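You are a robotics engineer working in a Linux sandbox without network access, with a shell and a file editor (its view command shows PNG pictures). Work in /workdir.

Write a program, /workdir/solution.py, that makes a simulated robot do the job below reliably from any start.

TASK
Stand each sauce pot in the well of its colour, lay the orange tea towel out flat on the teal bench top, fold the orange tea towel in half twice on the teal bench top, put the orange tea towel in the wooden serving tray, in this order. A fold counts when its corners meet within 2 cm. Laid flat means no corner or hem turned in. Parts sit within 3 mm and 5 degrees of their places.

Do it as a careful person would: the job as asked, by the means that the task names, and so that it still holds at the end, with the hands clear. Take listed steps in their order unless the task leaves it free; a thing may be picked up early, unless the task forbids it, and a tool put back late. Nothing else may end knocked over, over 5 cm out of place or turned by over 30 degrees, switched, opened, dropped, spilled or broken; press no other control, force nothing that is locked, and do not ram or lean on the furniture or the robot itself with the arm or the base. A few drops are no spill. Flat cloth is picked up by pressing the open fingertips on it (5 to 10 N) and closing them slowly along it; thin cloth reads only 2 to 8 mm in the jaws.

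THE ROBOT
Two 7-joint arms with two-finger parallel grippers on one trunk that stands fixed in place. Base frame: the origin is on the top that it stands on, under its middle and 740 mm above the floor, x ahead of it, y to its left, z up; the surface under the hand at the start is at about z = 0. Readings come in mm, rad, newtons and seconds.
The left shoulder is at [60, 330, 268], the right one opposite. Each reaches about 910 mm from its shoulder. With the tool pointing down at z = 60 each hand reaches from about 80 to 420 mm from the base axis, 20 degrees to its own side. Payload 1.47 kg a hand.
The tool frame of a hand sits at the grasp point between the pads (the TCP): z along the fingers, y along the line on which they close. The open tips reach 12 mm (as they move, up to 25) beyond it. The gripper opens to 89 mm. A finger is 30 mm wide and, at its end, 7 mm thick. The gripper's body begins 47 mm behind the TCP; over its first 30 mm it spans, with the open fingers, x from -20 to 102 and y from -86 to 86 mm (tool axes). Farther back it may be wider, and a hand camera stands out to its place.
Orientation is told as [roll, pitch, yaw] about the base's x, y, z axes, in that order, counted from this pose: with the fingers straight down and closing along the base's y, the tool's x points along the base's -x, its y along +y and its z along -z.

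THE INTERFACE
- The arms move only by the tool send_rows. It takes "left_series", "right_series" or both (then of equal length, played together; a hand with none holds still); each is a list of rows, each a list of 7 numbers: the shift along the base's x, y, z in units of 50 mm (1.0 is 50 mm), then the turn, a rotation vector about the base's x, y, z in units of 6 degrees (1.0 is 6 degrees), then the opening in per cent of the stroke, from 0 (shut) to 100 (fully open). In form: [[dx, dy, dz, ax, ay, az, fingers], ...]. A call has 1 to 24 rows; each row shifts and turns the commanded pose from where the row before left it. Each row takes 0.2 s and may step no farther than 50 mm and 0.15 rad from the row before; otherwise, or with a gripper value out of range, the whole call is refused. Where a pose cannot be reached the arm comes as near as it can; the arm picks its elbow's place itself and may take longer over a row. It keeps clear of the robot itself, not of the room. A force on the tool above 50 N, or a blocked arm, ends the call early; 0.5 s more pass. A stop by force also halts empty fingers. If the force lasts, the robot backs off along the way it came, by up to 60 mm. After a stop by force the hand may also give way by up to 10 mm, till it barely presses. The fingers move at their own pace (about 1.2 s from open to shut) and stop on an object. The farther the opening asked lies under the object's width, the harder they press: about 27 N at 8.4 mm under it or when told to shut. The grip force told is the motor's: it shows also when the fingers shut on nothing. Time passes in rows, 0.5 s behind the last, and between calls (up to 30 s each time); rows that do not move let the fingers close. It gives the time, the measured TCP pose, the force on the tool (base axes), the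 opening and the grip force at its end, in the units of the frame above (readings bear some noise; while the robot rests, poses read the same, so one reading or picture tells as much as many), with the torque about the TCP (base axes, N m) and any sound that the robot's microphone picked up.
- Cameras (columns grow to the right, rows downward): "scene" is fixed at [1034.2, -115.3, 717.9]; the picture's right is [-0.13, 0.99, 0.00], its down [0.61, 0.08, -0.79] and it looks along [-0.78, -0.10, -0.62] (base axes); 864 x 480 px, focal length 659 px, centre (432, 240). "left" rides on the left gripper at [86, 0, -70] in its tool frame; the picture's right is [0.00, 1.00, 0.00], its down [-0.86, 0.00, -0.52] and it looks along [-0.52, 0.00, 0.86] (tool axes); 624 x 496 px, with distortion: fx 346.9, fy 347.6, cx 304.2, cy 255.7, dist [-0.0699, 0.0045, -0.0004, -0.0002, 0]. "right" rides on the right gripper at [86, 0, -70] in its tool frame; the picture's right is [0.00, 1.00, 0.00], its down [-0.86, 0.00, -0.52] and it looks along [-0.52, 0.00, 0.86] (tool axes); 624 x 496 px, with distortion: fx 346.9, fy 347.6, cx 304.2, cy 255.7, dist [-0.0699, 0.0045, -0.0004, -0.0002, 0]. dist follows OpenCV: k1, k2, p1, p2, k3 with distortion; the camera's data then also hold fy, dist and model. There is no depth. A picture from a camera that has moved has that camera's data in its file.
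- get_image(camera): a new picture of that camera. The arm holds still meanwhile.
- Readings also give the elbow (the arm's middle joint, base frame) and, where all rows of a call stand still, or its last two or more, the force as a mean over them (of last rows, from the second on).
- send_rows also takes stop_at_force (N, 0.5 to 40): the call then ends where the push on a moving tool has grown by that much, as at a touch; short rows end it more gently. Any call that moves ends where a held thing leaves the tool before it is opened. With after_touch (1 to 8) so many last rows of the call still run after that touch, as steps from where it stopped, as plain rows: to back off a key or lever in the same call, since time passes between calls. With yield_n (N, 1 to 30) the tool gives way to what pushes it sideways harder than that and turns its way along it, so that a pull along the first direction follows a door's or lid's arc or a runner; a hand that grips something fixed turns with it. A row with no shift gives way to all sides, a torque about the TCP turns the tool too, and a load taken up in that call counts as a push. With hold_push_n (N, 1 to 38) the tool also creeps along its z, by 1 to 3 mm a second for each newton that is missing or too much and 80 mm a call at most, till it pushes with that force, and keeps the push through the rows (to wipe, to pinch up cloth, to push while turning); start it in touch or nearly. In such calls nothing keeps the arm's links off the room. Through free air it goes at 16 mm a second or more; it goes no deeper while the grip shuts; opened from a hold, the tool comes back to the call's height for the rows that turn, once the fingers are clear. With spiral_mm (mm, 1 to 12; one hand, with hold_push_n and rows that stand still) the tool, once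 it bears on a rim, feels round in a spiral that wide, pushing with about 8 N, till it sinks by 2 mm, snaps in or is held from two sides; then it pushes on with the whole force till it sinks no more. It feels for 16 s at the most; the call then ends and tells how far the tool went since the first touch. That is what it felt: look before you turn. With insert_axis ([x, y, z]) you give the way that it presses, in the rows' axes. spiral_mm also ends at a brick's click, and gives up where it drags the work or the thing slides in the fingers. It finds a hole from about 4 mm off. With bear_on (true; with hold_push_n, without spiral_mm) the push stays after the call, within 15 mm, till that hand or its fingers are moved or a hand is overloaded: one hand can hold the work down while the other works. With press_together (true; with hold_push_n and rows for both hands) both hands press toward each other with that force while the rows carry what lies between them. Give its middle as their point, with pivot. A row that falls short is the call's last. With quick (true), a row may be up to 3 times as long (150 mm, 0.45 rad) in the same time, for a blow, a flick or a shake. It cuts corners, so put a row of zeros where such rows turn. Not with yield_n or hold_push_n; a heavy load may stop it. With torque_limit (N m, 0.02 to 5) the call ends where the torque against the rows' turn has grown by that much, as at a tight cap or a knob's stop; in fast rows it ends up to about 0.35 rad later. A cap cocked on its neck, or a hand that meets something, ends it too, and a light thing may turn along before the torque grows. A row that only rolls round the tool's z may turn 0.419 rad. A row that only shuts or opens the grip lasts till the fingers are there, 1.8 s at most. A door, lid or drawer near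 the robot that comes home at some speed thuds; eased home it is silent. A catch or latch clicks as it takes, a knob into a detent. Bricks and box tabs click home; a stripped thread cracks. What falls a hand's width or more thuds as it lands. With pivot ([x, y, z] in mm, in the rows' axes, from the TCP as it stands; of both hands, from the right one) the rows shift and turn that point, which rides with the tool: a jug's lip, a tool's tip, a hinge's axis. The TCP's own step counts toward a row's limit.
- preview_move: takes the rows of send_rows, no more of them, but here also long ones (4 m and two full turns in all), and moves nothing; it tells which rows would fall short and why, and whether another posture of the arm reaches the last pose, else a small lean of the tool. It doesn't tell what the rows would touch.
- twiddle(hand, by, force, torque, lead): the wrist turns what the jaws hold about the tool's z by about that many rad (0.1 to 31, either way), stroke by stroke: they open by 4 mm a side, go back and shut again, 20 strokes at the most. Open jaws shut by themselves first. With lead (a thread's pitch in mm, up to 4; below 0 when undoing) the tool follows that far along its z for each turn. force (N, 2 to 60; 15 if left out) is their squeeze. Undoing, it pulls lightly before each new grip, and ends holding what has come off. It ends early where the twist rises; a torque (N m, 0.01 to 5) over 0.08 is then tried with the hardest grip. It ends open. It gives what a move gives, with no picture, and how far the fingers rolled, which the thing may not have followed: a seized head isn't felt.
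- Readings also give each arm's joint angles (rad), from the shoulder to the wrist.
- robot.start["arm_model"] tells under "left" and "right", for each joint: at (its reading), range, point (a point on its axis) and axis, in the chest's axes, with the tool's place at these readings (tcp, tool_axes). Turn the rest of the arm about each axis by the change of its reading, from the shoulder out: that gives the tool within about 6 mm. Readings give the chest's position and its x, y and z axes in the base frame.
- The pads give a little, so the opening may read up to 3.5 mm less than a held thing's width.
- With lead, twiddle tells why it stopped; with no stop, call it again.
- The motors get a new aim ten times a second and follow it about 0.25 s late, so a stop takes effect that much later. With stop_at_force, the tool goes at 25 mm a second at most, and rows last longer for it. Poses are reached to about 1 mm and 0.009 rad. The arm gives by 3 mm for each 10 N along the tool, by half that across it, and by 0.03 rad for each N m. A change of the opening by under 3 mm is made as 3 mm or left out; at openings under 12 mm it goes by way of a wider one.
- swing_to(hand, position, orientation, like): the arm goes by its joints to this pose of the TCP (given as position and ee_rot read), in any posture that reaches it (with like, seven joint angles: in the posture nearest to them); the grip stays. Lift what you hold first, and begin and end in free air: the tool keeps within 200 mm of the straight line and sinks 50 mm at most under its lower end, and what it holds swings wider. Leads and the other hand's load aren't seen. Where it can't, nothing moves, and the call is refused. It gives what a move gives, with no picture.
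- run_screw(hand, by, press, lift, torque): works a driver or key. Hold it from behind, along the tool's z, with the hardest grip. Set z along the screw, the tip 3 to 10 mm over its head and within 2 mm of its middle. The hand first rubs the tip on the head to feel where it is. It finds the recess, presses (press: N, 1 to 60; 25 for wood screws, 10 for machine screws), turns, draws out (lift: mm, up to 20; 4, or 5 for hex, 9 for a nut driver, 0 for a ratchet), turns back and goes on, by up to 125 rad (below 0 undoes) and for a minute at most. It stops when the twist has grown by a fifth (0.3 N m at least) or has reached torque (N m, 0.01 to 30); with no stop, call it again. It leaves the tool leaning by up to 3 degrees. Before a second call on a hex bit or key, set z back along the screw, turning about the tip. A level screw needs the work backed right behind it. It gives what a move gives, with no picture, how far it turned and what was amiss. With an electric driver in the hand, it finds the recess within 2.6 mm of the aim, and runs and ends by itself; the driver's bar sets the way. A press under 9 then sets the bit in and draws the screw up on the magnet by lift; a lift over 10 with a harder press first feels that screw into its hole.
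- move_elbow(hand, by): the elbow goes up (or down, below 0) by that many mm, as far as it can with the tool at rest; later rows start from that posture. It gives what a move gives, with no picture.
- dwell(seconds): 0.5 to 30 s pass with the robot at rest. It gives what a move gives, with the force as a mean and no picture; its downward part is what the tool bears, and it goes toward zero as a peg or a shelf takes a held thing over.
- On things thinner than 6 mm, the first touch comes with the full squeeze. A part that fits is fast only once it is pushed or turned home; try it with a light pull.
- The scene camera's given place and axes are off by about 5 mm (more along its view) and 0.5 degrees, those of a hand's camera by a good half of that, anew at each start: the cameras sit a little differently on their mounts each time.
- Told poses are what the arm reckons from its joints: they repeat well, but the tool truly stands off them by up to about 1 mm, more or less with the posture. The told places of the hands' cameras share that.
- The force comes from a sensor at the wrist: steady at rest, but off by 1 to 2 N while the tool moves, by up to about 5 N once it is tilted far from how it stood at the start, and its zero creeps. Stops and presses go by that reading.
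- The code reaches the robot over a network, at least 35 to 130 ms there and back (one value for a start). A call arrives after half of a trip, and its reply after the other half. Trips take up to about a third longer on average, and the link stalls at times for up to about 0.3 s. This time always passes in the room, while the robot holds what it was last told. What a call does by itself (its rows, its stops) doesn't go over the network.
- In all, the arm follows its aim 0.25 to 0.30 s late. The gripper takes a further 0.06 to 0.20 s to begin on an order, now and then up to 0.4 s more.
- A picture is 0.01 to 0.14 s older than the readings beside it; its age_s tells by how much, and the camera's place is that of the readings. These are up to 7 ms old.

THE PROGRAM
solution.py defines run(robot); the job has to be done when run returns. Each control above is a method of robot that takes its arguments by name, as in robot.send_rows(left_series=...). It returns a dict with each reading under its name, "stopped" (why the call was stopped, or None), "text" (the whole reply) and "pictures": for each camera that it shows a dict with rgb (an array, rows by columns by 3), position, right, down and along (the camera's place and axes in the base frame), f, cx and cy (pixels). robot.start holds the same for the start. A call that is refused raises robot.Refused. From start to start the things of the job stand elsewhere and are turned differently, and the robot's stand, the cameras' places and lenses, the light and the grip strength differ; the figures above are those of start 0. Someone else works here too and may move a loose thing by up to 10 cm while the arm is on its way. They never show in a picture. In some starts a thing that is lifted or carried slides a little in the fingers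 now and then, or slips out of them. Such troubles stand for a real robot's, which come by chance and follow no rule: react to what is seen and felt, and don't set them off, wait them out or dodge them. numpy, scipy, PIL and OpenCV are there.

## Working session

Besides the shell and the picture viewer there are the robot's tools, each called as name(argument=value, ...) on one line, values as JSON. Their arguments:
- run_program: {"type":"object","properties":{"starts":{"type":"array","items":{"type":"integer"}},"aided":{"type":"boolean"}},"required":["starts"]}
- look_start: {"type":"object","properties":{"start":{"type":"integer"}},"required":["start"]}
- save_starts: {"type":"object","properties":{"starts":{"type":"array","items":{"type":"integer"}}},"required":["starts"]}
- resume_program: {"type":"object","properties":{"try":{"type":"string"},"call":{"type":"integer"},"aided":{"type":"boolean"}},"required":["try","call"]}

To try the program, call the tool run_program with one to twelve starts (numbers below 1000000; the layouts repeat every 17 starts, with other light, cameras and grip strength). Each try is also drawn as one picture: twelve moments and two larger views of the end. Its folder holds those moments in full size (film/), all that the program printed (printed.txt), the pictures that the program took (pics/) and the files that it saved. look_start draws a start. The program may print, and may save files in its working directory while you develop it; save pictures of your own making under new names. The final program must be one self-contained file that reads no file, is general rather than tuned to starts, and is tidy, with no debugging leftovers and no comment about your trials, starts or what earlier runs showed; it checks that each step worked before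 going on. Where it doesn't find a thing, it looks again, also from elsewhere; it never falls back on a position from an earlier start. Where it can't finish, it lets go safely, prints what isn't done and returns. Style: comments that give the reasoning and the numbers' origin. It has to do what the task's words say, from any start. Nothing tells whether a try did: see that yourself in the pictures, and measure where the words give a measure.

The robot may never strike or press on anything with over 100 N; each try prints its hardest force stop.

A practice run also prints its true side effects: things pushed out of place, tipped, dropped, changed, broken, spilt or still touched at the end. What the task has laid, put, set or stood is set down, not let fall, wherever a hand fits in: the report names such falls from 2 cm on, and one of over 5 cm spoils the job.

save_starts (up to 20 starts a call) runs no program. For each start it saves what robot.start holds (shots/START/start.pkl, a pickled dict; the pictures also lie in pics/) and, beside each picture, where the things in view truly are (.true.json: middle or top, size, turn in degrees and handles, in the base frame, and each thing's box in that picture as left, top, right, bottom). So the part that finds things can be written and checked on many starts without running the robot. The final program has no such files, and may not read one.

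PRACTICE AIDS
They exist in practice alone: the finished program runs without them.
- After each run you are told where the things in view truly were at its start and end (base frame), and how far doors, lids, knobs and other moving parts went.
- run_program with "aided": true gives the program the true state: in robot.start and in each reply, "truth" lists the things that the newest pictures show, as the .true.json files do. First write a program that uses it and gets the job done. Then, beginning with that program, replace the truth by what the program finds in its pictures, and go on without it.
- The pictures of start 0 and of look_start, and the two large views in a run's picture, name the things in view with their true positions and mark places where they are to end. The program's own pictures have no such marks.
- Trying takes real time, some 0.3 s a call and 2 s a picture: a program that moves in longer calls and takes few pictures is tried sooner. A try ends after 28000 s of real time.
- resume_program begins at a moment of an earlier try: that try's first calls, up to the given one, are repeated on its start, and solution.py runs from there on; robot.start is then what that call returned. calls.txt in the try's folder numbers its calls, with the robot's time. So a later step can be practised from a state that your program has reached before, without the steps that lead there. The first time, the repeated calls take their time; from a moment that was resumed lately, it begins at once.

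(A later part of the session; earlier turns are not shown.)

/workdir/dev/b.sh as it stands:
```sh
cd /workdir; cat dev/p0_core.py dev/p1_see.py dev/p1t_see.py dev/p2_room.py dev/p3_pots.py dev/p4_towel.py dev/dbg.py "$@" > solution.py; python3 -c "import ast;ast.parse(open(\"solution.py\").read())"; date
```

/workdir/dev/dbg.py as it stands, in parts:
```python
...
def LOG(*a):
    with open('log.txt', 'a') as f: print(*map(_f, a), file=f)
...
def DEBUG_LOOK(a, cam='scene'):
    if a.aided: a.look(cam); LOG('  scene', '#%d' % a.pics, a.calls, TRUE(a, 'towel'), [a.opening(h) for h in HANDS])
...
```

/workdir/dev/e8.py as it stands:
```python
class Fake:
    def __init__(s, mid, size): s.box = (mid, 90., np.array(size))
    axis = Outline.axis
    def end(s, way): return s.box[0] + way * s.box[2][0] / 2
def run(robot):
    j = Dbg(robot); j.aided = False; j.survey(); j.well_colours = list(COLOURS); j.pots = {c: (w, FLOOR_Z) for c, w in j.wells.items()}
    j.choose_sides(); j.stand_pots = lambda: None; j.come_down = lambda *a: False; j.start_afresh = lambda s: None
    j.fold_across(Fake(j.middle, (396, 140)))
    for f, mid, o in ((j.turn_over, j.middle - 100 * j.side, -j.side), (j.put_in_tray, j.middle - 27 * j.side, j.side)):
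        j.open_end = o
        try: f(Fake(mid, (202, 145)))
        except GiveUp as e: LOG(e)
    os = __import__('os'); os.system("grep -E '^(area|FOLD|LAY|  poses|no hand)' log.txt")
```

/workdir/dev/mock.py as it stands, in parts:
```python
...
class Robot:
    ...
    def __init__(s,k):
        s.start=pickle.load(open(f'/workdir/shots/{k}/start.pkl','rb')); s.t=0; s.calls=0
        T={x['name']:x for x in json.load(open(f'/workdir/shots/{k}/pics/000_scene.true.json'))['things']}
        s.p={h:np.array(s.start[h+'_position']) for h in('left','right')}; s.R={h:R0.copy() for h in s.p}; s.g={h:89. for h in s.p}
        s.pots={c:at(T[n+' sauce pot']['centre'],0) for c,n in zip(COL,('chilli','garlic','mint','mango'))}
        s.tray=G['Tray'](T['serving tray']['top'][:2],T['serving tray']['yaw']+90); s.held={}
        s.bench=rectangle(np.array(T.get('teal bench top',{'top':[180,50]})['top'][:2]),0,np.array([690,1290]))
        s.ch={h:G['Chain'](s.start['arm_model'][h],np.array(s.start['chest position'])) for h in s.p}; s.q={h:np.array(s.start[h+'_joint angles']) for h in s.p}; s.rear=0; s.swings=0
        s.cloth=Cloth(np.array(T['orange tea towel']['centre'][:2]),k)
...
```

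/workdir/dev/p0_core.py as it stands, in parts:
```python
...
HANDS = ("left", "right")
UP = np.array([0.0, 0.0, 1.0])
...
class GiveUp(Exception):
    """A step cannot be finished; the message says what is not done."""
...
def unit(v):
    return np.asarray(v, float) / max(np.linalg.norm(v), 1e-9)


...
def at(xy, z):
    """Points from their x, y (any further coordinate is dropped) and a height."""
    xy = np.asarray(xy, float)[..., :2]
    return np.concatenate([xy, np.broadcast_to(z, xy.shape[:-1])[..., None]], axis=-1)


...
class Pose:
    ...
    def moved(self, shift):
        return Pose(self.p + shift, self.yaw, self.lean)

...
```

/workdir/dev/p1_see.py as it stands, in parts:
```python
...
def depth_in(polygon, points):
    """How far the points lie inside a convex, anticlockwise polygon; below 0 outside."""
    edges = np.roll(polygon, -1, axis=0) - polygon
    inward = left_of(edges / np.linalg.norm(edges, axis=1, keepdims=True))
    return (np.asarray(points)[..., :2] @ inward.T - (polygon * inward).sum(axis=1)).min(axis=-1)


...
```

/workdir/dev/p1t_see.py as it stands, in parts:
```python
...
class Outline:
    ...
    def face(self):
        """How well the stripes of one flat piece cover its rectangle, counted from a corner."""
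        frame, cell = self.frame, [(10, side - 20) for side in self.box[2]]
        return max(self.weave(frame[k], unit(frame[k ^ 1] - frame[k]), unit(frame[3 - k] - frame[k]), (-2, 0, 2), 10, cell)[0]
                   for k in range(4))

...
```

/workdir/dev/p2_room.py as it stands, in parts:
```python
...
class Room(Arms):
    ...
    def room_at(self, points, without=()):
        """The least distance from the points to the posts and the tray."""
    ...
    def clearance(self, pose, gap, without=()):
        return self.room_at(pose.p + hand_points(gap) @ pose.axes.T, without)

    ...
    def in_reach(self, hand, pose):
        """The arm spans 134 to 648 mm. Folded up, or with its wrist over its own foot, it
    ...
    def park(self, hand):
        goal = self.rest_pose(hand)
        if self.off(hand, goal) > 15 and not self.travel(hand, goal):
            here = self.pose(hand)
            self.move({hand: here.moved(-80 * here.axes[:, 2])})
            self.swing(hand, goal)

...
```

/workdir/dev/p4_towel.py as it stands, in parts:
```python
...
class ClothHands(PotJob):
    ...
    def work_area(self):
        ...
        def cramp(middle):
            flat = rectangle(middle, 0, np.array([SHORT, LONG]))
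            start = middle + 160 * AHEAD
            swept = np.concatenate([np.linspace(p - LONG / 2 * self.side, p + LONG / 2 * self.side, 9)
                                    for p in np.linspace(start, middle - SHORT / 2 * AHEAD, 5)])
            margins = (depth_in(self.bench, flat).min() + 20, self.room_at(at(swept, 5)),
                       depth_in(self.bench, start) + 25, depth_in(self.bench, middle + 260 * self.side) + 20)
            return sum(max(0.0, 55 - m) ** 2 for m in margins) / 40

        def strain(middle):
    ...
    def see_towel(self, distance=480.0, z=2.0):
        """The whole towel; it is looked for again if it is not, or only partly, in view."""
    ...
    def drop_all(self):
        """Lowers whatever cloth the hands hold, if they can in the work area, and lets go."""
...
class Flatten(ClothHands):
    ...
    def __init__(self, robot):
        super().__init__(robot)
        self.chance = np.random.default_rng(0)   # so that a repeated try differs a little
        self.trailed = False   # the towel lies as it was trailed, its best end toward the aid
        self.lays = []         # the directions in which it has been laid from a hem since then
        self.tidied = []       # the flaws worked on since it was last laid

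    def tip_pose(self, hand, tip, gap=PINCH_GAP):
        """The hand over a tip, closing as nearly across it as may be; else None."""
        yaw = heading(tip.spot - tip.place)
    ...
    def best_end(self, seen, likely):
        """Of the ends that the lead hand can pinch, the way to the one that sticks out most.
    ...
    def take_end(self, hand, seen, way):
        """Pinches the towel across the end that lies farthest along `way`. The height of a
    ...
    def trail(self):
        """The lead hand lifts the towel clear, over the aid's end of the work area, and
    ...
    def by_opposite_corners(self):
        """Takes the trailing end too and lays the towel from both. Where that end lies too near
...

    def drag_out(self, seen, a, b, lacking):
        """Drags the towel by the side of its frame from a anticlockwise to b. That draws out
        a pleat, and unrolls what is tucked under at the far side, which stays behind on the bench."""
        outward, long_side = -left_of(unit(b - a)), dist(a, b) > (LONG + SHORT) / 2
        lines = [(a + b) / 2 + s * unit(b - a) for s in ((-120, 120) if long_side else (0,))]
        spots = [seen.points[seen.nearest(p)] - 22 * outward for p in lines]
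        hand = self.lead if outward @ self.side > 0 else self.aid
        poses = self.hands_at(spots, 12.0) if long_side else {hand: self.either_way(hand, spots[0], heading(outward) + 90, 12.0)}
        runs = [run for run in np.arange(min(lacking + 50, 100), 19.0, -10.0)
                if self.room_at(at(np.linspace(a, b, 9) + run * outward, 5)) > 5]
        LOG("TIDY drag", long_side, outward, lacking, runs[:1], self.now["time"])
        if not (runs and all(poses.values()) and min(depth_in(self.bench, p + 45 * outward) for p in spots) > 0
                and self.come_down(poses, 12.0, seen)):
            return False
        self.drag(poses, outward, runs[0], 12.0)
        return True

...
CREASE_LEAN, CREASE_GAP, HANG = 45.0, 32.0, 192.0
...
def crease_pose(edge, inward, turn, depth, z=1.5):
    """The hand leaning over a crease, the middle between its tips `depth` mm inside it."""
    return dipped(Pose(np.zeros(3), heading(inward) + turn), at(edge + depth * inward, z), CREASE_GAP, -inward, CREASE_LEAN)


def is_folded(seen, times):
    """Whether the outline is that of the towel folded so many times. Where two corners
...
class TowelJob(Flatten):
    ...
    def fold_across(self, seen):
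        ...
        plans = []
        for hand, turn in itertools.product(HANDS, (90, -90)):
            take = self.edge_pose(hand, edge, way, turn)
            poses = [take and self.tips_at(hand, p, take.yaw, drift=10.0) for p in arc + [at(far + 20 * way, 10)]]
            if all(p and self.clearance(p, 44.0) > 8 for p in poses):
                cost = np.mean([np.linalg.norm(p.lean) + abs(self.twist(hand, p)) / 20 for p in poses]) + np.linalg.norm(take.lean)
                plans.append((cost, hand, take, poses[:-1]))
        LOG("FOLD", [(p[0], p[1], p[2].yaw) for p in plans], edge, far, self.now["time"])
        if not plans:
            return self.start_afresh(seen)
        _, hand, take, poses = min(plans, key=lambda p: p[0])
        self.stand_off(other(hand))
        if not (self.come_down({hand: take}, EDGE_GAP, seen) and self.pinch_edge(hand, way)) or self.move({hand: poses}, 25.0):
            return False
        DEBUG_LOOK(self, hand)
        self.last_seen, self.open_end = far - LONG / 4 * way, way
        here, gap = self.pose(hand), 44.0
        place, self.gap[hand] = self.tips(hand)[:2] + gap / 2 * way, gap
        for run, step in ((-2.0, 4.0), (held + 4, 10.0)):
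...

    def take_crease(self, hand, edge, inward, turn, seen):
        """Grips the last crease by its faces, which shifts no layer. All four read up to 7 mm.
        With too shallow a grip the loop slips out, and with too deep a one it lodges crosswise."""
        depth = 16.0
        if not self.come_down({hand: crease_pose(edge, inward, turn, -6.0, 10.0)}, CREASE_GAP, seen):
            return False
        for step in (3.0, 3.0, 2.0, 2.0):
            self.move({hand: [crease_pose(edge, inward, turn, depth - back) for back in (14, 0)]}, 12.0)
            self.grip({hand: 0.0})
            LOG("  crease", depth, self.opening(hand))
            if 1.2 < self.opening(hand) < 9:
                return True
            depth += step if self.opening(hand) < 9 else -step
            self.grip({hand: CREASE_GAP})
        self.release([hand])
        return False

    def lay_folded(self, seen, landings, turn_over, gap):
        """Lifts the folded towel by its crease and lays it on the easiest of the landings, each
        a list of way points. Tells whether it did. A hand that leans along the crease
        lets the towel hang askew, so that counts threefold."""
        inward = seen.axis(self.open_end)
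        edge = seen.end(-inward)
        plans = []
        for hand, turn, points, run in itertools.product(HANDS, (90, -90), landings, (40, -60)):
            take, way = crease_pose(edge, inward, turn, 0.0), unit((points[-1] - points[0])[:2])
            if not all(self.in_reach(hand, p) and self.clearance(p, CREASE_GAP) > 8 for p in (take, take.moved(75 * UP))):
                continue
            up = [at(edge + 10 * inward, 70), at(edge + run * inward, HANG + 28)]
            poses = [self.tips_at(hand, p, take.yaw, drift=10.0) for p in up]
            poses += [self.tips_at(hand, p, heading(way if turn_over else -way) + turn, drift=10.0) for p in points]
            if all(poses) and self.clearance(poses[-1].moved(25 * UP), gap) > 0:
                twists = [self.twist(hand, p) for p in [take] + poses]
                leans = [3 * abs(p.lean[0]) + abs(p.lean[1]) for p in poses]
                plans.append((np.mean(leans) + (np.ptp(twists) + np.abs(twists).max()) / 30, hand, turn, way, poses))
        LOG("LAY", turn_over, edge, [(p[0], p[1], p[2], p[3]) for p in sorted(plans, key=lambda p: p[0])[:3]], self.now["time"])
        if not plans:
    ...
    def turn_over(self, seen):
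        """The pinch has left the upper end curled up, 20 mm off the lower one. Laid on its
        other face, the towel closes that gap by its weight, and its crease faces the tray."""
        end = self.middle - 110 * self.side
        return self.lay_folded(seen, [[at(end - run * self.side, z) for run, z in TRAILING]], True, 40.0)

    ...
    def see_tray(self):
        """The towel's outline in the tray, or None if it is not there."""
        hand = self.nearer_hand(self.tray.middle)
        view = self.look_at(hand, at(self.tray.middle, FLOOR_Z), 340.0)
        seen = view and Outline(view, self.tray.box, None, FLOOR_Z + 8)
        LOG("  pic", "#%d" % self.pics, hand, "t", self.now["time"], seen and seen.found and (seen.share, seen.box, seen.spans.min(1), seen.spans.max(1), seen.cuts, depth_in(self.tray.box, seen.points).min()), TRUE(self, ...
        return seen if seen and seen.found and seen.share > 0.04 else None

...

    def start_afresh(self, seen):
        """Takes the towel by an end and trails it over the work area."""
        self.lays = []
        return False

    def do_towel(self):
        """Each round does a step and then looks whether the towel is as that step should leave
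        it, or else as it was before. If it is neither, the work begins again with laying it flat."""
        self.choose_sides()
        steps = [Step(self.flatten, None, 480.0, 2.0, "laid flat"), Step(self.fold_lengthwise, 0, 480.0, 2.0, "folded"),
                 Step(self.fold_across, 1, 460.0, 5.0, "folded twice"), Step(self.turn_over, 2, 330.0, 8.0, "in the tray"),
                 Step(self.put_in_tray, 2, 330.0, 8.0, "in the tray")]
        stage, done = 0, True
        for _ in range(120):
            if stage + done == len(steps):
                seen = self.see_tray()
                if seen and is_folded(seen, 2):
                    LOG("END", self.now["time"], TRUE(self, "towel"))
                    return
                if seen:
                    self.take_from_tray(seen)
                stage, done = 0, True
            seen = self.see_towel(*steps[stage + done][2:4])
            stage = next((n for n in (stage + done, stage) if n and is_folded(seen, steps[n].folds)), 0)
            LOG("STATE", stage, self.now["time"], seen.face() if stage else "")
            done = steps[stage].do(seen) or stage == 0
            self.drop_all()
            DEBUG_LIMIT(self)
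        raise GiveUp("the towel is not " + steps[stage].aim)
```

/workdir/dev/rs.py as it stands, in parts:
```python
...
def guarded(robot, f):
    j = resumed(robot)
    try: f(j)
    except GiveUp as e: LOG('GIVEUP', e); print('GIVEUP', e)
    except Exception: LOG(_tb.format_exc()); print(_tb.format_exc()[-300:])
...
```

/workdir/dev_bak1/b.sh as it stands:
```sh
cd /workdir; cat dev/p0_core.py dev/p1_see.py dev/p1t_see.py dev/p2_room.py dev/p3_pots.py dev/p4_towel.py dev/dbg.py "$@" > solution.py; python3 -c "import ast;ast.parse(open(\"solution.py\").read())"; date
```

```bash
cd /workdir; python3 - <<'E'
import re
p='dev/p4_towel.py'; s=open(p).read()
s=s.replace('''            margins = (depth_in(self.bench, flat).min() + 20, self.room_at(at(swept, 5)),
                       depth_in(self.bench, start) + 25, depth_in(self.bench, middle + 260 * self.side) + 20)
''','''            margins = (depth_in(self.bench, flat).min() + 20, self.room_at(at(swept, 5)),
                       self.room_at(at([middle - 255 * self.side], 5)) + 15,   # for the hand that folds
                       depth_in(self.bench, start) + 25, depth_in(self.bench, middle + 260 * self.side) + 20)
''')
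s=s.replace('''        if not plans:
            return self.start_afresh(seen)
        _, hand, take, poses = min''','''        if not plans:
            return False
        _, hand, take, poses = min''')
s=s.replace('''        for hand, turn, points, run in itertools.product(HANDS, (90, -90), landings, (40, -60)):
            take, way = crease_pose(edge, inward, turn, 0.0), unit((points[-1] - points[0])[:2])
            if not all(self.in_reach(hand, p) and self.clearance(p, CREASE_GAP) > 8 for p in (take, take.moved(75 * UP))):
                continue
''','''        for (hand, turn), points, run in itertools.product(self.crease_holds(edge, inward), landings, (40, -60)):
            take, way = crease_pose(edge, inward, turn, 0.0), unit((points[-1] - points[0])[:2])
''')
s=s.replace('''        if not plans:
            raise GiveUp("no hand reaches both the folded towel and its place")
''','''        if not plans:
            return False
''')
s=s.replace('''    def take_crease(self,''','''    def crease_holds(self, edge, inward):
        """The hands that have room and reach to lean over a crease, each with its turn."""
        return [(hand, turn) for hand, turn in itertools.product(HANDS, (90, -90))
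                if all(self.in_reach(hand, p) and self.clearance(p, CREASE_GAP) > 8
                       for p in (crease_pose(edge, inward, turn, -6.0, z) for z in (1.5, 75.0)))]

    def take_crease(self,''')
s=s.replace('''        end = self.middle - 110 * self.side
        return self.lay_folded''','''        ends = [self.middle - s * self.side for s in range(110, -50, -20)]
        end = next((p for p in ends if self.crease_holds(p - 45 * self.side, self.side)), ends[0])
        return self.lay_folded''')
s=s.replace('''    def start_afresh(self, seen):
        """Takes the towel by an end and trails it over the work area."""
        self.lays = []
        return False

''','')
s=s.replace('''        else:
            self.lays = []
            if self.take_end(self.lead, seen, self.best_end(seen, -self.side * trailed)) and self.trail():
                self.by_opposite_corners()
''','''        else:
            self.start_afresh(seen, -self.side * trailed)
''')
s=s.replace('''    def drag_out(self''','''    def start_afresh(self, seen, likely=np.zeros(2)):
        self.lays = []
        if self.take_end(self.lead, seen, self.best_end(seen, likely)) and self.trail():
            self.by_opposite_corners()

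    def drag_out(self''')
s=s.replace('''        it, or else as it was before. If it is neither, the work begins again with laying it flat."""''','''        it, or else as it was before. If it is neither, or a step cannot be done from where
        the towel lies, the work begins again with laying it flat."""''')
s=s.replace('''        stage, done = 0, True
        for _ in range(120):''','''        stage, done, history = 0, True, []
        for _ in range(120):''')
s=s.replace('''            done = steps[stage].do(seen) or stage == 0
''','''            history.append(stage)
            if stage and history[-4:] == [stage] * 4:
                stage = 0
                self.start_afresh(seen)
            else:
                done = steps[stage].do(seen)
            done = done or stage == 0
''')
open(p,'w').write(s)
p='dev/mock.py'; s=open(p).read()
s=s.replace("{'top':[180,50]}","{'top':{5:[150,150],7:[200,-100]}.get(k%17,[180,50])}")
open(p,'w').write(s)
E
sh dev/b.sh dev/e8.py; (OMP_NUM_THREADS=1 M=a python3 dev/mock.py 0 4 5 7  > /tmp/a.txt 2>&1 & OMP_NUM_THREADS=1 M=b python3 dev/mock.py 12 13 14 11 > /tmp/b.txt 2>&1; wait); cat /tmp/a.txt /tmp/b.txt | grep -v "t=" | cut -c1-200; cat dev/rs.py; cat dev/xm.py | head -80
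```

```text
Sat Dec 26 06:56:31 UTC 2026
area 1 [381,-399] 64.3 53.8
FOLD ((2.26 right 180)) [381,-597] [381,-201] 10.4
LAY True [381,-400] ((3.04 right 90 [0.0,1.0]) (3.04 right 90 [0.0,1.0])) 10.4
  poses (([381,-360,244] 5.36 [0.0,0.0]) ([381,-619,239] 42 [0.0,0.0]) ([381,-289,35] -7.26 [0.0,0.0]))
LAY False [381,-271] ((4.06 left -90 [0.54,0.84]) (6.79 right -90 [-0.54,-0.84]) (7.02 right -90 [-0.54,-0.84])) 12
  poses (([381,-211,244] 59.3 [0.0,0.0]) ([218,-148,244] 38.8 [0.0,0.0]) ([379,100,41] 2.77 [0.0,0.0]))
area 1 [381,-399] 34.8 24.3
FOLD ((2.26 right 180)) [381,-597] [381,-201] 10.4
LAY True [381,-400] ((3.04 right 90 [0.0,1.0]) (3.04 right 90 [0.0,1.0])) 10.4
  poses (([381,-360,244] 5.31 [0.0,0.0]) ([381,-619,239] 42 [0.0,0.0]) ([381,-289,35] -7.32 [0.0,0.0]))
LAY False [381,-271] ((3.73 left -90 [0.48,0.87]) (7.15 right -90 [0.48,0.87]) (7.17 right -90 [-0.48,-0.87])) 12
  poses (([381,-211,244] 59.3 [0.0,0.0]) ([237,-139,244] 40.3 [0.0,0.0]) ([353,70,41] 12.5 [0.0,0.0]))
area 1 [344,-136] 88.9 59.4
FOLD ((9.91 left 180) (13.4 left 0) (3.22 right 180)) [344,-334] [344,62] 10.4
LAY True [344,-137] ((6.02 right 90 [0.0,1.0]) (6.02 right 90 [0.0,1.0])) 10.4
  poses (([344,-97,244] -39.4 [0.0,0.0]) ([346,-356,239] 5.23 [3.98,-0.36]) ([344,-26,35] -47 [0.0,0.0]))
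LAY False [344,-8] ((12.4 left 90 [-0.07,-1.0]) (12.6 left 90 [-0.07,-1.0]) (17.1 left -90 [0.07,1.0])) 12
  poses (([344,-48,244] -127 [0.0,0.0]) ([310,544,244] -44.5 [0.0,0.0]) ([295,305,41] 2.07 [4.0,-0.14]))
area 1 [351,-354] 11.5 0
FOLD ((2.34 right 180)) [351,-552] [351,-156] 10.4
LAY True [351,-355] ((3.21 right 90 [0.0,1.0]) (4.57 right 90 [0.0,1.0])) 10.4
  poses (([351,-415,244] 16.2 [0.0,0.0]) ([351,-574,239] 40 [0.0,0.0]) ([351,-244,35] -16.5 [0.0,0.0]))
LAY False [351,-226] ((3.58 right -90 [-0.97,0.24]) (5.15 right -90 [-0.97,0.24]) (6.25 left 90 [-0.97,0.24])) 12
  poses (([351,-166,244] -29.4 [0.0,0.0]) ([507,8,244] 39 [0.0,0.0]) ([275,65,41] 14.6 [0.0,0.0]))
area 1 [314,-259] 36.8 5.8
FOLD ((3.85 right 180)) [314,-457] [314,-61] 10.4
LAY True [314,-260] ((14.4 right 90 [0.0,1.0]) (15.7 right 90 [0.0,1.0])) 10.4
  poses (([317,-219,244] -23.4 [7.3,3.2]) ([315,-480,239] 30.4 [3.45,-2.02]) ([314,-149,35] -35.5 [0.0,0.0]))
LAY False [314,-131] ((3.15 right -90 [0.02,1.0]) (3.78 left -90 [0.02,1.0]) (3.88 left -90 [0.02,1.0])) 12
  poses (([314,-71,244] -45.5 [0.0,0.0]) ([344,36,244] -53.2 [0.0,0.0]) ([348,275,41] -65.5 [0.0,0.0]))
area 1 [314,-326] 22.2 2.18
FOLD ((4.11 right 180)) [314,-524] [314,-128] 10.4
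LAY True [314,-327] ((13.2 right 90 [0.0,1.0]) (13.3 right 90 [0.0,1.0])) 10.4
  poses (([319,-286,244] -9.6 [11.8,2.0]) ([314,-546,239] 40.4 [0.0,0.0]) ([314,-216,35] -24.2 [0.0,0.0]))
LAY False [314,-198] ((10.8 left -90 [0.02,1.0]) (10.8 left -90 [0.02,1.0]) (12.6 left 90 [0.02,1.0])) 12
  poses (([314,-238,244] 65.9 [0.0,0.0]) ([163,-103,244] 75.6 [0.0,0.0]) ([173,188,40] 50.6 [10.2,-12.4]))
area 1 [351,-354] 11.9 0.401
FOLD ((2.34 right 180)) [351,-552] [351,-156] 10.4
LAY True [351,-355] ((3.21 right 90 [0.0,1.0]) (4.57 right 90 [0.0,1.0])) 10.4
  poses (([351,-415,244] 16.3 [0.0,0.0]) ([351,-574,239] 40 [0.0,0.0]) ([351,-244,35] -16.5 [0.0,0.0]))
LAY False [351,-226] ((2.2 right -90 [-0.44,0.9]) (3.21 left -90 [-0.44,0.9]) (4 right -90 [-0.44,0.9])) 12
  poses (([351,-166,244] -29.4 [0.0,0.0]) ([383,-82,244] -11.5 [0.0,0.0]) ([278,132,41] -38.8 [0.0,0.0]))
area 1 [366,3] 26.1 3.6
FOLD ((3.49 left 180) (3.84 right 180) (7.98 right 0)) [366,-195] [366,201] 10.4
LAY True [366,2] ((2.87 left 90 [0.0,1.0]) (2.87 left 90 [0.0,1.0]) (3.02 right 90 [0.0,1.0])) 13.4
  poses (([366,42,244] 43.3 [0.0,0.0]) ([366,-217,239] 60.8 [0.0,0.0]) ([366,113,35] 35.3 [0.0,0.0]))
LAY False [366,131] ((4.97 left -90 [-1.0,0.07]) (5.18 left -90 [-1.0,0.07]) (7.81 left 90 [-1.0,0.07])) 15.2
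  poses (([366,91,244] 38 [0.0,0.0]) ([443,484,244] 64.1 [0.0,0.0]) ([205,502,41] 36.2 [3.23,-2.36]))
"""rs.py extra.py TRY:TIME ... : builds solution.py for resuming; prints the call numbers"""
import sys,re,json,pickle,os
S={}
for a in sys.argv[2:]:
    run,t=a.split(':'); t=float(t)
    C=[l.split() for l in open(f'/workdir/runs/{run}/calls.txt') if l[0].isdigit()]
    c=[x for x in C if float(x[1])<=t+.5][-1]
    k=int(run.split('start')[1].split('_')[0]); st={'mount':{}}
    src=run
    if not any(l.startswith('survey') for l in open(f'/workdir/runs/{run}/log.txt')): src='017_start%d'%k
    for l in open(f'/workdir/runs/{src}/log.txt'):
        if l.startswith('mount'): st['mount'][l.split()[2]]=json.loads(re.search(r'\[.*?\]',l).group())
        if l.startswith('survey'):
            st['bench']=json.loads(re.search(r'\[\[.*?\]\]',l).group()); m=re.search(r'\]\] \((\[.*?\]) ([-0-9.]+)\)',l)
            if m: st['tray']=(json.loads(m.group(1)),float(m.group(2)))
        if l.startswith('area'): st['middle']=json.loads(re.search(r'\[.*?\]',l).group())
    st['k']=k; S[float(c[1])]=st; print(run,c)
p=pickle.load(open('/workdir/shots/0/start.pkl','rb'))
open('/tmp/extra.py','w').write('STATES=%r\nMODEL=%r\n'%(S,{k:p[k] for k in('arm_model','chest position')})+'''
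def resumed(robot):
    t = robot.start['time']; st = STATES[min(STATES, key=lambda s: abs(s - t))]
    for k, v in MODEL.items(): robot.start.setdefault(k, v)
    j = Dbg(robot); j.aided = True; j.k = st['k']
    j.bench = np.array(st['bench'], float); j.tray = Tray(*st['tray'])
    for h, m in st['mount'].items(): j.mount[h] = np.array(m)
    j.gap = {h: 0.0 if j.opening(h) < 14 else j.opening(h) for h in HANDS}
    if 'middle' in st:
        j.well_colours = list(COLOURS); j.pots = {c: (w, FLOOR_Z) for c, w in j.wells.items()}
        j.heap = [(*st['middle'], 0, 0, 0)]; j.choose_sides()
    return j
def guarded(robot, f):
    j = resumed(robot)
    try: f(j)
    except GiveUp as e: LOG('GIVEUP', e); print('GIVEUP', e)
    except Exception: LOG(_tb.format_exc()); print(_tb.format_exc()[-300:])
'''+open(sys.argv[1]).read())
os.system('sh /workdir/dev/b.sh /tmp/extra.py')
def corners(j, tag='', cam='scene'):
    j.look(cam); t = truth(j, 'towel'); LOG('C', tag, '#%d' % j.pics, t and np.array(t['own_corners']), t and t['top_z'], [j.opening(h) for h in HANDS], j.now['time']); return t and np.array(t['own_corners'])
def top(j, d=330., z=6.):
    j.stand_off('left'); return j.see_from('right', j.last_seen, d, z=z)
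def axis(seen, out):
    mid, yaw, size = seen.box
    ax = max(direction([yaw, yaw + 90, yaw + 180, yaw + 270]), key=lambda d: d @ out)
    mine = seen.points[np.abs((seen.points - mid) @ left_of(ax)) < 15]
    return mid + ax * ((mine - mid) @ ax).max(), ax
def feel(j, hand, tag):
    LOG('  F', tag, j.tips(hand), j.pose(hand).lean, j.force(hand), np.array(j.now[hand + '_torque']), j.opening(hand))
def epinch(j, hand, edge, out, gap, h, n=None, push=7., beside=6., cap=10., slide=1.0, probe=True):
    n = n or round(gap / 7.5); yaw = 180 + wrap(2 * (heading(out) + 90)) / 2
    dip = lambda g: min(cap, np.degrees(np.arcsin(min(1, h / (g + 7)))))
    spot = edge - (gap / 2 - beside) * out
    LOG('EP', hand, edge, dict(gap=gap, h=h, push=push, beside=beside, slide=slide))
    pose = dipped(j.pinch_pose(hand, spot, yaw, gap), at(spot, 8), gap, out, dip(gap))
    j.come_down({hand: pose}, gap); feel(j, hand, 'air')
    if probe:
        j.rub([hand], push, out); feel(j, hand, 'down'); corners(j, 'down', hand)
    j.rub([hand], push, out, *[(-slide * gap / 2 / n, g, dip(g), 1) for g in np.linspace(gap, 0, n + 1)[1:]])
    feel(j, hand, 'shut'); corners(j, 'shut', hand)
def peel(j, hand, out, back=True):
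    p, yaw = j.tips(hand)[:2], j.pose(hand).yaw
    j.go({hand: [(at(p - 8 * out, 30), yaw), (at(p - 40 * out, 75), yaw)]}, 25.); corners(j, 'peel', hand)
    if back:
        j.go({hand: [(at(p - 8 * out, 30), yaw), (at(p, 14), yaw)]}, 25.); j.release([hand])
        j.smooth(hand, p + 34 * out, out, yaw)
def bpinch(j, hand, edge, out, gap, drop, push=9., beside=6., aim=-0.3, k=0.3, stepmm=4., pics=False):
    yaw = 180 + wrap(2 * (heading(out) + 90)) / 2
    spot = edge - (gap / 2 - beside) * out
    LOG('BP', hand, edge, dict(gap=gap, h=drop, push=push, beside=beside, aim=aim))
    pose = dipped(j.pinch_pose(hand, spot, yaw, gap), at(spot, 8 + drop), gap, out, edge_dip(gap, drop))
    j.come_down({hand: pose}, gap)
    here = j.pose(hand); j.send({hand: [row(here, here, gap)] * 2})
    f0, t0 = j.force(hand), np.array(j.now[hand + '_torque'])
    def shape(g, d): return dipped(here, at((g - gap) / 2 * out, 0), g, out, edge_dip(g, d))
    def balance(g):
        f, t = j.force(hand) - f0, np.array(j.now[hand + '_torque']) - t0
        return (1000 * t @ np.cross(at(out, 0), UP) - tip_length(g) * f[:2] @ out) / max(f[2], 2.) / (g / 2 + 3.5), f[2]
    last = shape(gap, drop); g = gap; trace = []
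    j.send({hand: [row(last, last, g)] * 6}, hold_push_n=push)
    for n in range(40):
        b, fz = balance(g); trace.append('%.0f/%.2f:%.2f(%.0f)' % (j.opening(hand), drop, b, fz))
        drop = float(np.clip(drop - k * (np.clip(b, -1.3, 1.3) - aim), 0., 9.))
        if g < gap or abs(b - aim) < 0.4 or n > 8: g -= stepmm
        if g < 14: break
        new = shape(g, drop); j.gap[hand] = g
        j.send({hand: [row(last, new, g)] + [row(new, new, g)] * 3}, hold_push_n=push); last = new
    LOG('  ', ' '.join(trace))
    if pics: corners(j, 'half', hand)
    j.rub([hand], push, out, (-j.gap[hand] / 2, 0., edge_dip(j.gap[hand], drop), 3))
    feel(j, hand, 'shut')
def dpinch(j, hand, edge, out, gap, draw, layers=2, push=18., beside=5., aim=-0.5, pics=(), stepmm=5.):
    yaw = 180 + wrap(2 * (heading(out) + 90)) / 2; drop = layers * 0.75
    spot = edge - (gap / 2 - beside - draw) * out
    LOG('DP', hand, edge, dict(gap=gap, draw=draw, push=push))
    d0 = drop - 1.2 if draw else drop
    pose = dipped(j.pinch_pose(hand, spot, yaw, gap), at(spot, 8 + drop), gap, out, edge_dip(gap, d0))
    j.come_down({hand: pose}, gap)
    here = j.pose(hand); j.send({hand: [row(here, here, gap)] * 2})
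    free = j.wrench(hand)
    def shape(g, d, run): return dipped(here, at(((g - gap) / 2 - run) * out, 0), g, out, edge_dip(g, d))
    def balance(g):
        f, t = j.wrench(hand) - free
        return (1000 * t @ np.cross(at(out, 0), UP) - tip_length(g) * f[:2] @ out) / max(f[2], 2.) / (g / 2 + 3.5), f[2]
    last = shape(gap, d0, 0); g = gap; trace = []
    if draw:
        way = [shape(gap, d0, r) for r in [0] * 6 + list(np.linspace(0, draw, 4))]
        j.send({hand: [row(a, b, g) for a, b in zip(way, way[1:])]}, hold_push_n=6.); last = way[-1]
    new = shape(g, drop, draw)
    j.send({hand: [row(last, new, g)] + [row(new, new, g)] * 6}, hold_push_n=push); last = new
    for n in range(40):
        b, fz = balance(g); trace.append('%.0f/%.2f:%.2f(%.0f)' % (j.opening(hand), drop, b, fz))
        if n in pics: corners(j, 'g%.0f' % g, hand)
        drop = float(np.clip(drop - 0.35 * (np.clip(b, -1.3, 1.3) - aim), 0., 9.))
        if g < 16: break
        if g < gap or abs(b - aim) < 0.4 or n > 8: g -= stepmm
        new = shape(g, drop, draw); j.gap[hand] = g
        j.send({hand: [row(last, new, g)] + [row(new, new, g)] * 3}, hold_push_n=push); last = new
```

```bash
cd /workdir; cat > dev/x1.py <<'E'
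def exp(j):
    j.last_seen = j.middle
    for f, d, z in ((j.fold_across, 460., 5.), (j.turn_over, 330., 8.), (j.put_in_tray, 330., 8.)):
        seen = j.see_towel(d, z); LOG('folded', [is_folded(seen, k) for k in (1, 2)], seen.face())
        LOG('->', f(seen)); j.drop_all()
    seen = j.see_tray(); LOG('tray', seen and is_folded(seen, 2))
    for h in HANDS: j.park(h)
    DEBUG_LOOK(j)
def run(robot): guarded(robot, exp)
E
python3 dev/rs.py dev/x1.py 033_start35:510
```

```text
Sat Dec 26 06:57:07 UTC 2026
033_start35 ['320', '510.1', 's', 'get_image']
```

resume_program(try="033_start35", call=320, aided=true)

```text
start 35: the program ran to its end; ended at 599 s after 62 calls; force stops 0; side effects: none; picture: runs/059_start35/film.png
truly, at the start (base frame, mm): wooden serving tray middle [299.0, 352.0, 16.0], turned -164.0 degrees; chilli sauce pot middle [142.0, -191.0, 30.0], turned -109.0 degrees; garlic sauce pot middle [49.0, 97.0, 30.0], turned -7.0 degrees; mint sauce pot middle [134.0, 53.0, 30.0], turned 180.0 degrees; mango sauce pot middle [367.0, 42.0, 30.0], turned 150.0 degrees; orange tea towel middle [406.0, -228.0, 25.0], its own corners [[474.0, -292.0, 16.0], [384.0, -271.0, 1.0], [428.0, -193.0, 27.0], [475.0, -288.0, 44.0]], 19% lying open; teal bench top top [200.0, 100.0, 0.0], turned 90.0 degrees; serving tray top [290.0, 381.0, 6.0], turned -164.0 degrees
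truly, at the end (base frame, mm): wooden serving tray middle [299.0, 351.0, 16.0], turned -164.0 degrees; chilli sauce pot middle [403.0, 251.0, 36.0], turned 38.0 degrees; garlic sauce pot middle [358.0, 238.0, 36.0], turned -22.0 degrees; mint sauce pot middle [311.0, 224.0, 36.0], turned -129.0 degrees; mango sauce pot middle [264.0, 211.0, 36.0], turned -161.0 degrees; orange tea towel middle [365.0, -198.0, 32.0], its own corners [[394.0, -266.0, 1.0], [406.0, -195.0, 1.0], [371.0, -194.0, 1.0], [349.0, -235.0, 1.0]], 18% lying open; teal bench top top [200.0, 100.0, 0.0], turned 90.0 degrees; serving tray top [290.0, 381.0, 6.0], turned -164.0 degrees
```

```bash
cd /workdir; cut -c1-420 runs/059_start35/log.txt
```

```text
area 1 [365,-248] 19.6 0.109
  pic #1 right t 510 (0.503 ([353,-247] 90.2 [402,150]) [396,141] [402,143] [1.72,4.2,1.32,3.47] 1) {15 [[414,-46,1],[415,-441,1],[419,-447,2],[418,-56,1]] 0.5}
folded (True False) 0.829
FOLD ((2.56 right 180)) [354,-447] [352,-48] 510
  balance 56/1.50:0.03(18) 51/1.49:0.07(17) 46/1.46:0.25(18) 40/1.38:0.31(16) 36/1.27:-0.02(16) 30/1.27:0.06(16) 25/1.25:-0.18(16) 20/1.32:-0.50(16) 15/1.49:-0.18(19)
  pinch ((right [359,-400,2] 180 10.5)) 538
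   OFF 17 right [353,-399,32] [358,-402,41] 180 [-0.29,-4.3]
  scene #3 19 {37 [[411,-51,1],[409,-114,22],[411,-118,29],[414,-59,1]] 0.25} (39.7 4.1)
-> True
  pic #4 right t 555 (0.251 ([350,-143] 91.2 [206,147]) [199,138] [205,143] [4.3,5.2,1.8,2.1] 1) {26 [[413,-50,1],[415,-58,16],[414,-41,3],[417,-56,2]] 0.26}
folded (False True) 0.804
LAY True [353,-246] ((2.96 right 90 [0.0,1.0]) (4.31 right 90 [0.0,1.0])) 555
  poses (([352,-206,244] -21.8 [0.0,0.0]) ([365,-468,239] 24.4 [0.0,0.0]) ([365,-138,35] -32.2 [0.0,0.0]))
  crease 16 12.4
  crease 13 12.4
  crease 10 11.9
  crease 8 1.6
   STOP 46 stopped in row 12 (right hand): the held thing left the tool; the commanded pose is now the measured one
-> False
  pic #6 right t 587 (0.188 ([349,-201] 28.7 [182,162]) [119,67] [176,155] [64.2,36.9,47.2,1.1] 1) {109 [[394,-266,1],[406,-195,1],[371,-194,1],[349,-235,1]] 0.18}
folded (False False) 0.186
check ((0.993 [-1.6,-8.8]) (0.926 [-0.6,-6.6]) (0.995 [-1.8,-6.5]) (0.963 [-3.6,-5.7]))
LAY False [290,-234] () 595
-> False
  pic #8 left t 597 False {109 [[394,-266,1],[406,-195,1],[371,-194,1],[349,-235,1]] 0.18}
tray None
  scene #9 62 {109 [[394,-266,1],[406,-195,1],[371,-194,1],[349,-235,1]] 0.18} (88.8 88.8)
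```

```bash
cd /workdir; ls runs/059_start35/pics runs/059_start35/film; tail -66 runs/059_start35/calls.txt | awk '{printf "%s:%s:%s ", $1,$2,$4}'; echo; grep -E "crease|fgrip|FG|CY" runs/058_start35/log.txt | head -30; sed -n '/^def fgrip4/,/^def [a-z]*[^4](/p' dev/xm.py | head -40
```

```text
runs/059_start35/film:
00_510s.png
01_510s.png
02_538s.png
03_538s.png
04_568s.png
05_568s.png
06_599s.png
07_599s.png
08_599s.png
09_599s.png
10_599s.png
11_599s.png

runs/059_start35/pics:
364_right.json
364_right.png
365_right.json
365_right.png
368_right.json
368_right.png
384_right.json
384_right.png
393_right.json
393_right.png
398_right.json
398_right.png
417_right.json
417_right.png
422_left.json
422_left.png
425_left.json
425_left.png
429_scene.json
429_scene.png
317:505.9:send_rows 318:506.1:preview_move 319:509.9:send_rows 320:510.1:get_image 321:513.2:get_image 322:514.9:preview_move 323:518.0:send_rows 324:518.1:get_image 325:519.6:send_rows 326:520.6:send_rows 327:522.7:send_rows 328:524.1:send_rows 329:525.6:send_rows 330:527.6:send_rows 331:529.1:send_rows 332:530.6:send_rows 333:532.0:send_rows 334:534.0:send_rows 335:535.5:send_rows 336:538.4:send_rows 337:539.9:send_rows 338:544.8:send_rows 339:544.9:get_image 340:546.5:send_rows 341:548.3:send_rows 342:550.0:send_rows 343:551.4:send_rows 344:551.5:preview_move 345:552.8:send_rows 346:553.0:preview_move 347:554.6:send_rows 348:554.7:get_image 349:555.5:preview_move 350:559.8:send_rows 351:559.9:preview_move 352:561.8:send_rows 353:561.9:get_image 354:563.4:send_rows 355:564.9:send_rows 356:566.4:send_rows 357:567.6:send_rows 358:569.1:send_rows 359:570.6:send_rows 360:572.0:send_rows 361:573.5:send_rows 362:575.0:send_rows 363:576.3:send_rows 364:577.7:send_rows 365:579.2:send_rows 366:582.7:send_rows 367:584.3:send_rows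 368:585.4:send_rows 369:585.5:preview_move 370:586.6:send_rows 371:586.7:get_image 372:587.6:preview_move 373:590.7:send_rows 374:590.9:preview_move 375:594.8:send_rows 376:594.9:get_image 377:595.1:preview_move 378:596.7:send_rows 379:596.9:get_image 380:597.1:preview_move 381:599.0:send_rows 382:599.1:get_image 
FG 45 32 19 reads 14
FG 45 32 16 reads 1.9
FG 38 34 17 reads 2.7
FG 45 32 22 reads 3.5
FG 38 34 20 reads 3.2
FG 50 32 22 reads 3.2
FG 30 34 16 reads 3.5
def fgrip4(j, hand, edge, inward, theta, gap, depth):
    def pose(run, z, t): return dipped(Pose(np.zeros(3), heading(inward) + t), at(edge + run * inward, z), gap, -inward, theta)
    turn = min((90, -90), key=lambda t: abs(j.twist(hand, pose(0, 0, t))))
    j.gap[hand] = gap
    j.travel(hand, pose(-10, 50, turn))
    for k in range(4):
        j.move({hand: [pose(-6, 10, turn), pose(depth - 14, 1.5, turn), pose(depth, 1.5, turn)]}, 12.)
        j.grip({hand: 0.0}); LOG('FG', theta, gap, depth, 'reads', j.opening(hand))
        if 1.2 < j.opening(hand) < 8: return True
        depth += 3 if j.opening(hand) < 2 else -3
        j.grip({hand: gap})
    return False
def cycle(j, hand, out, theta, gap, depth, way=np.array([0, -1.]), end=np.array([354., -400.])):
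```

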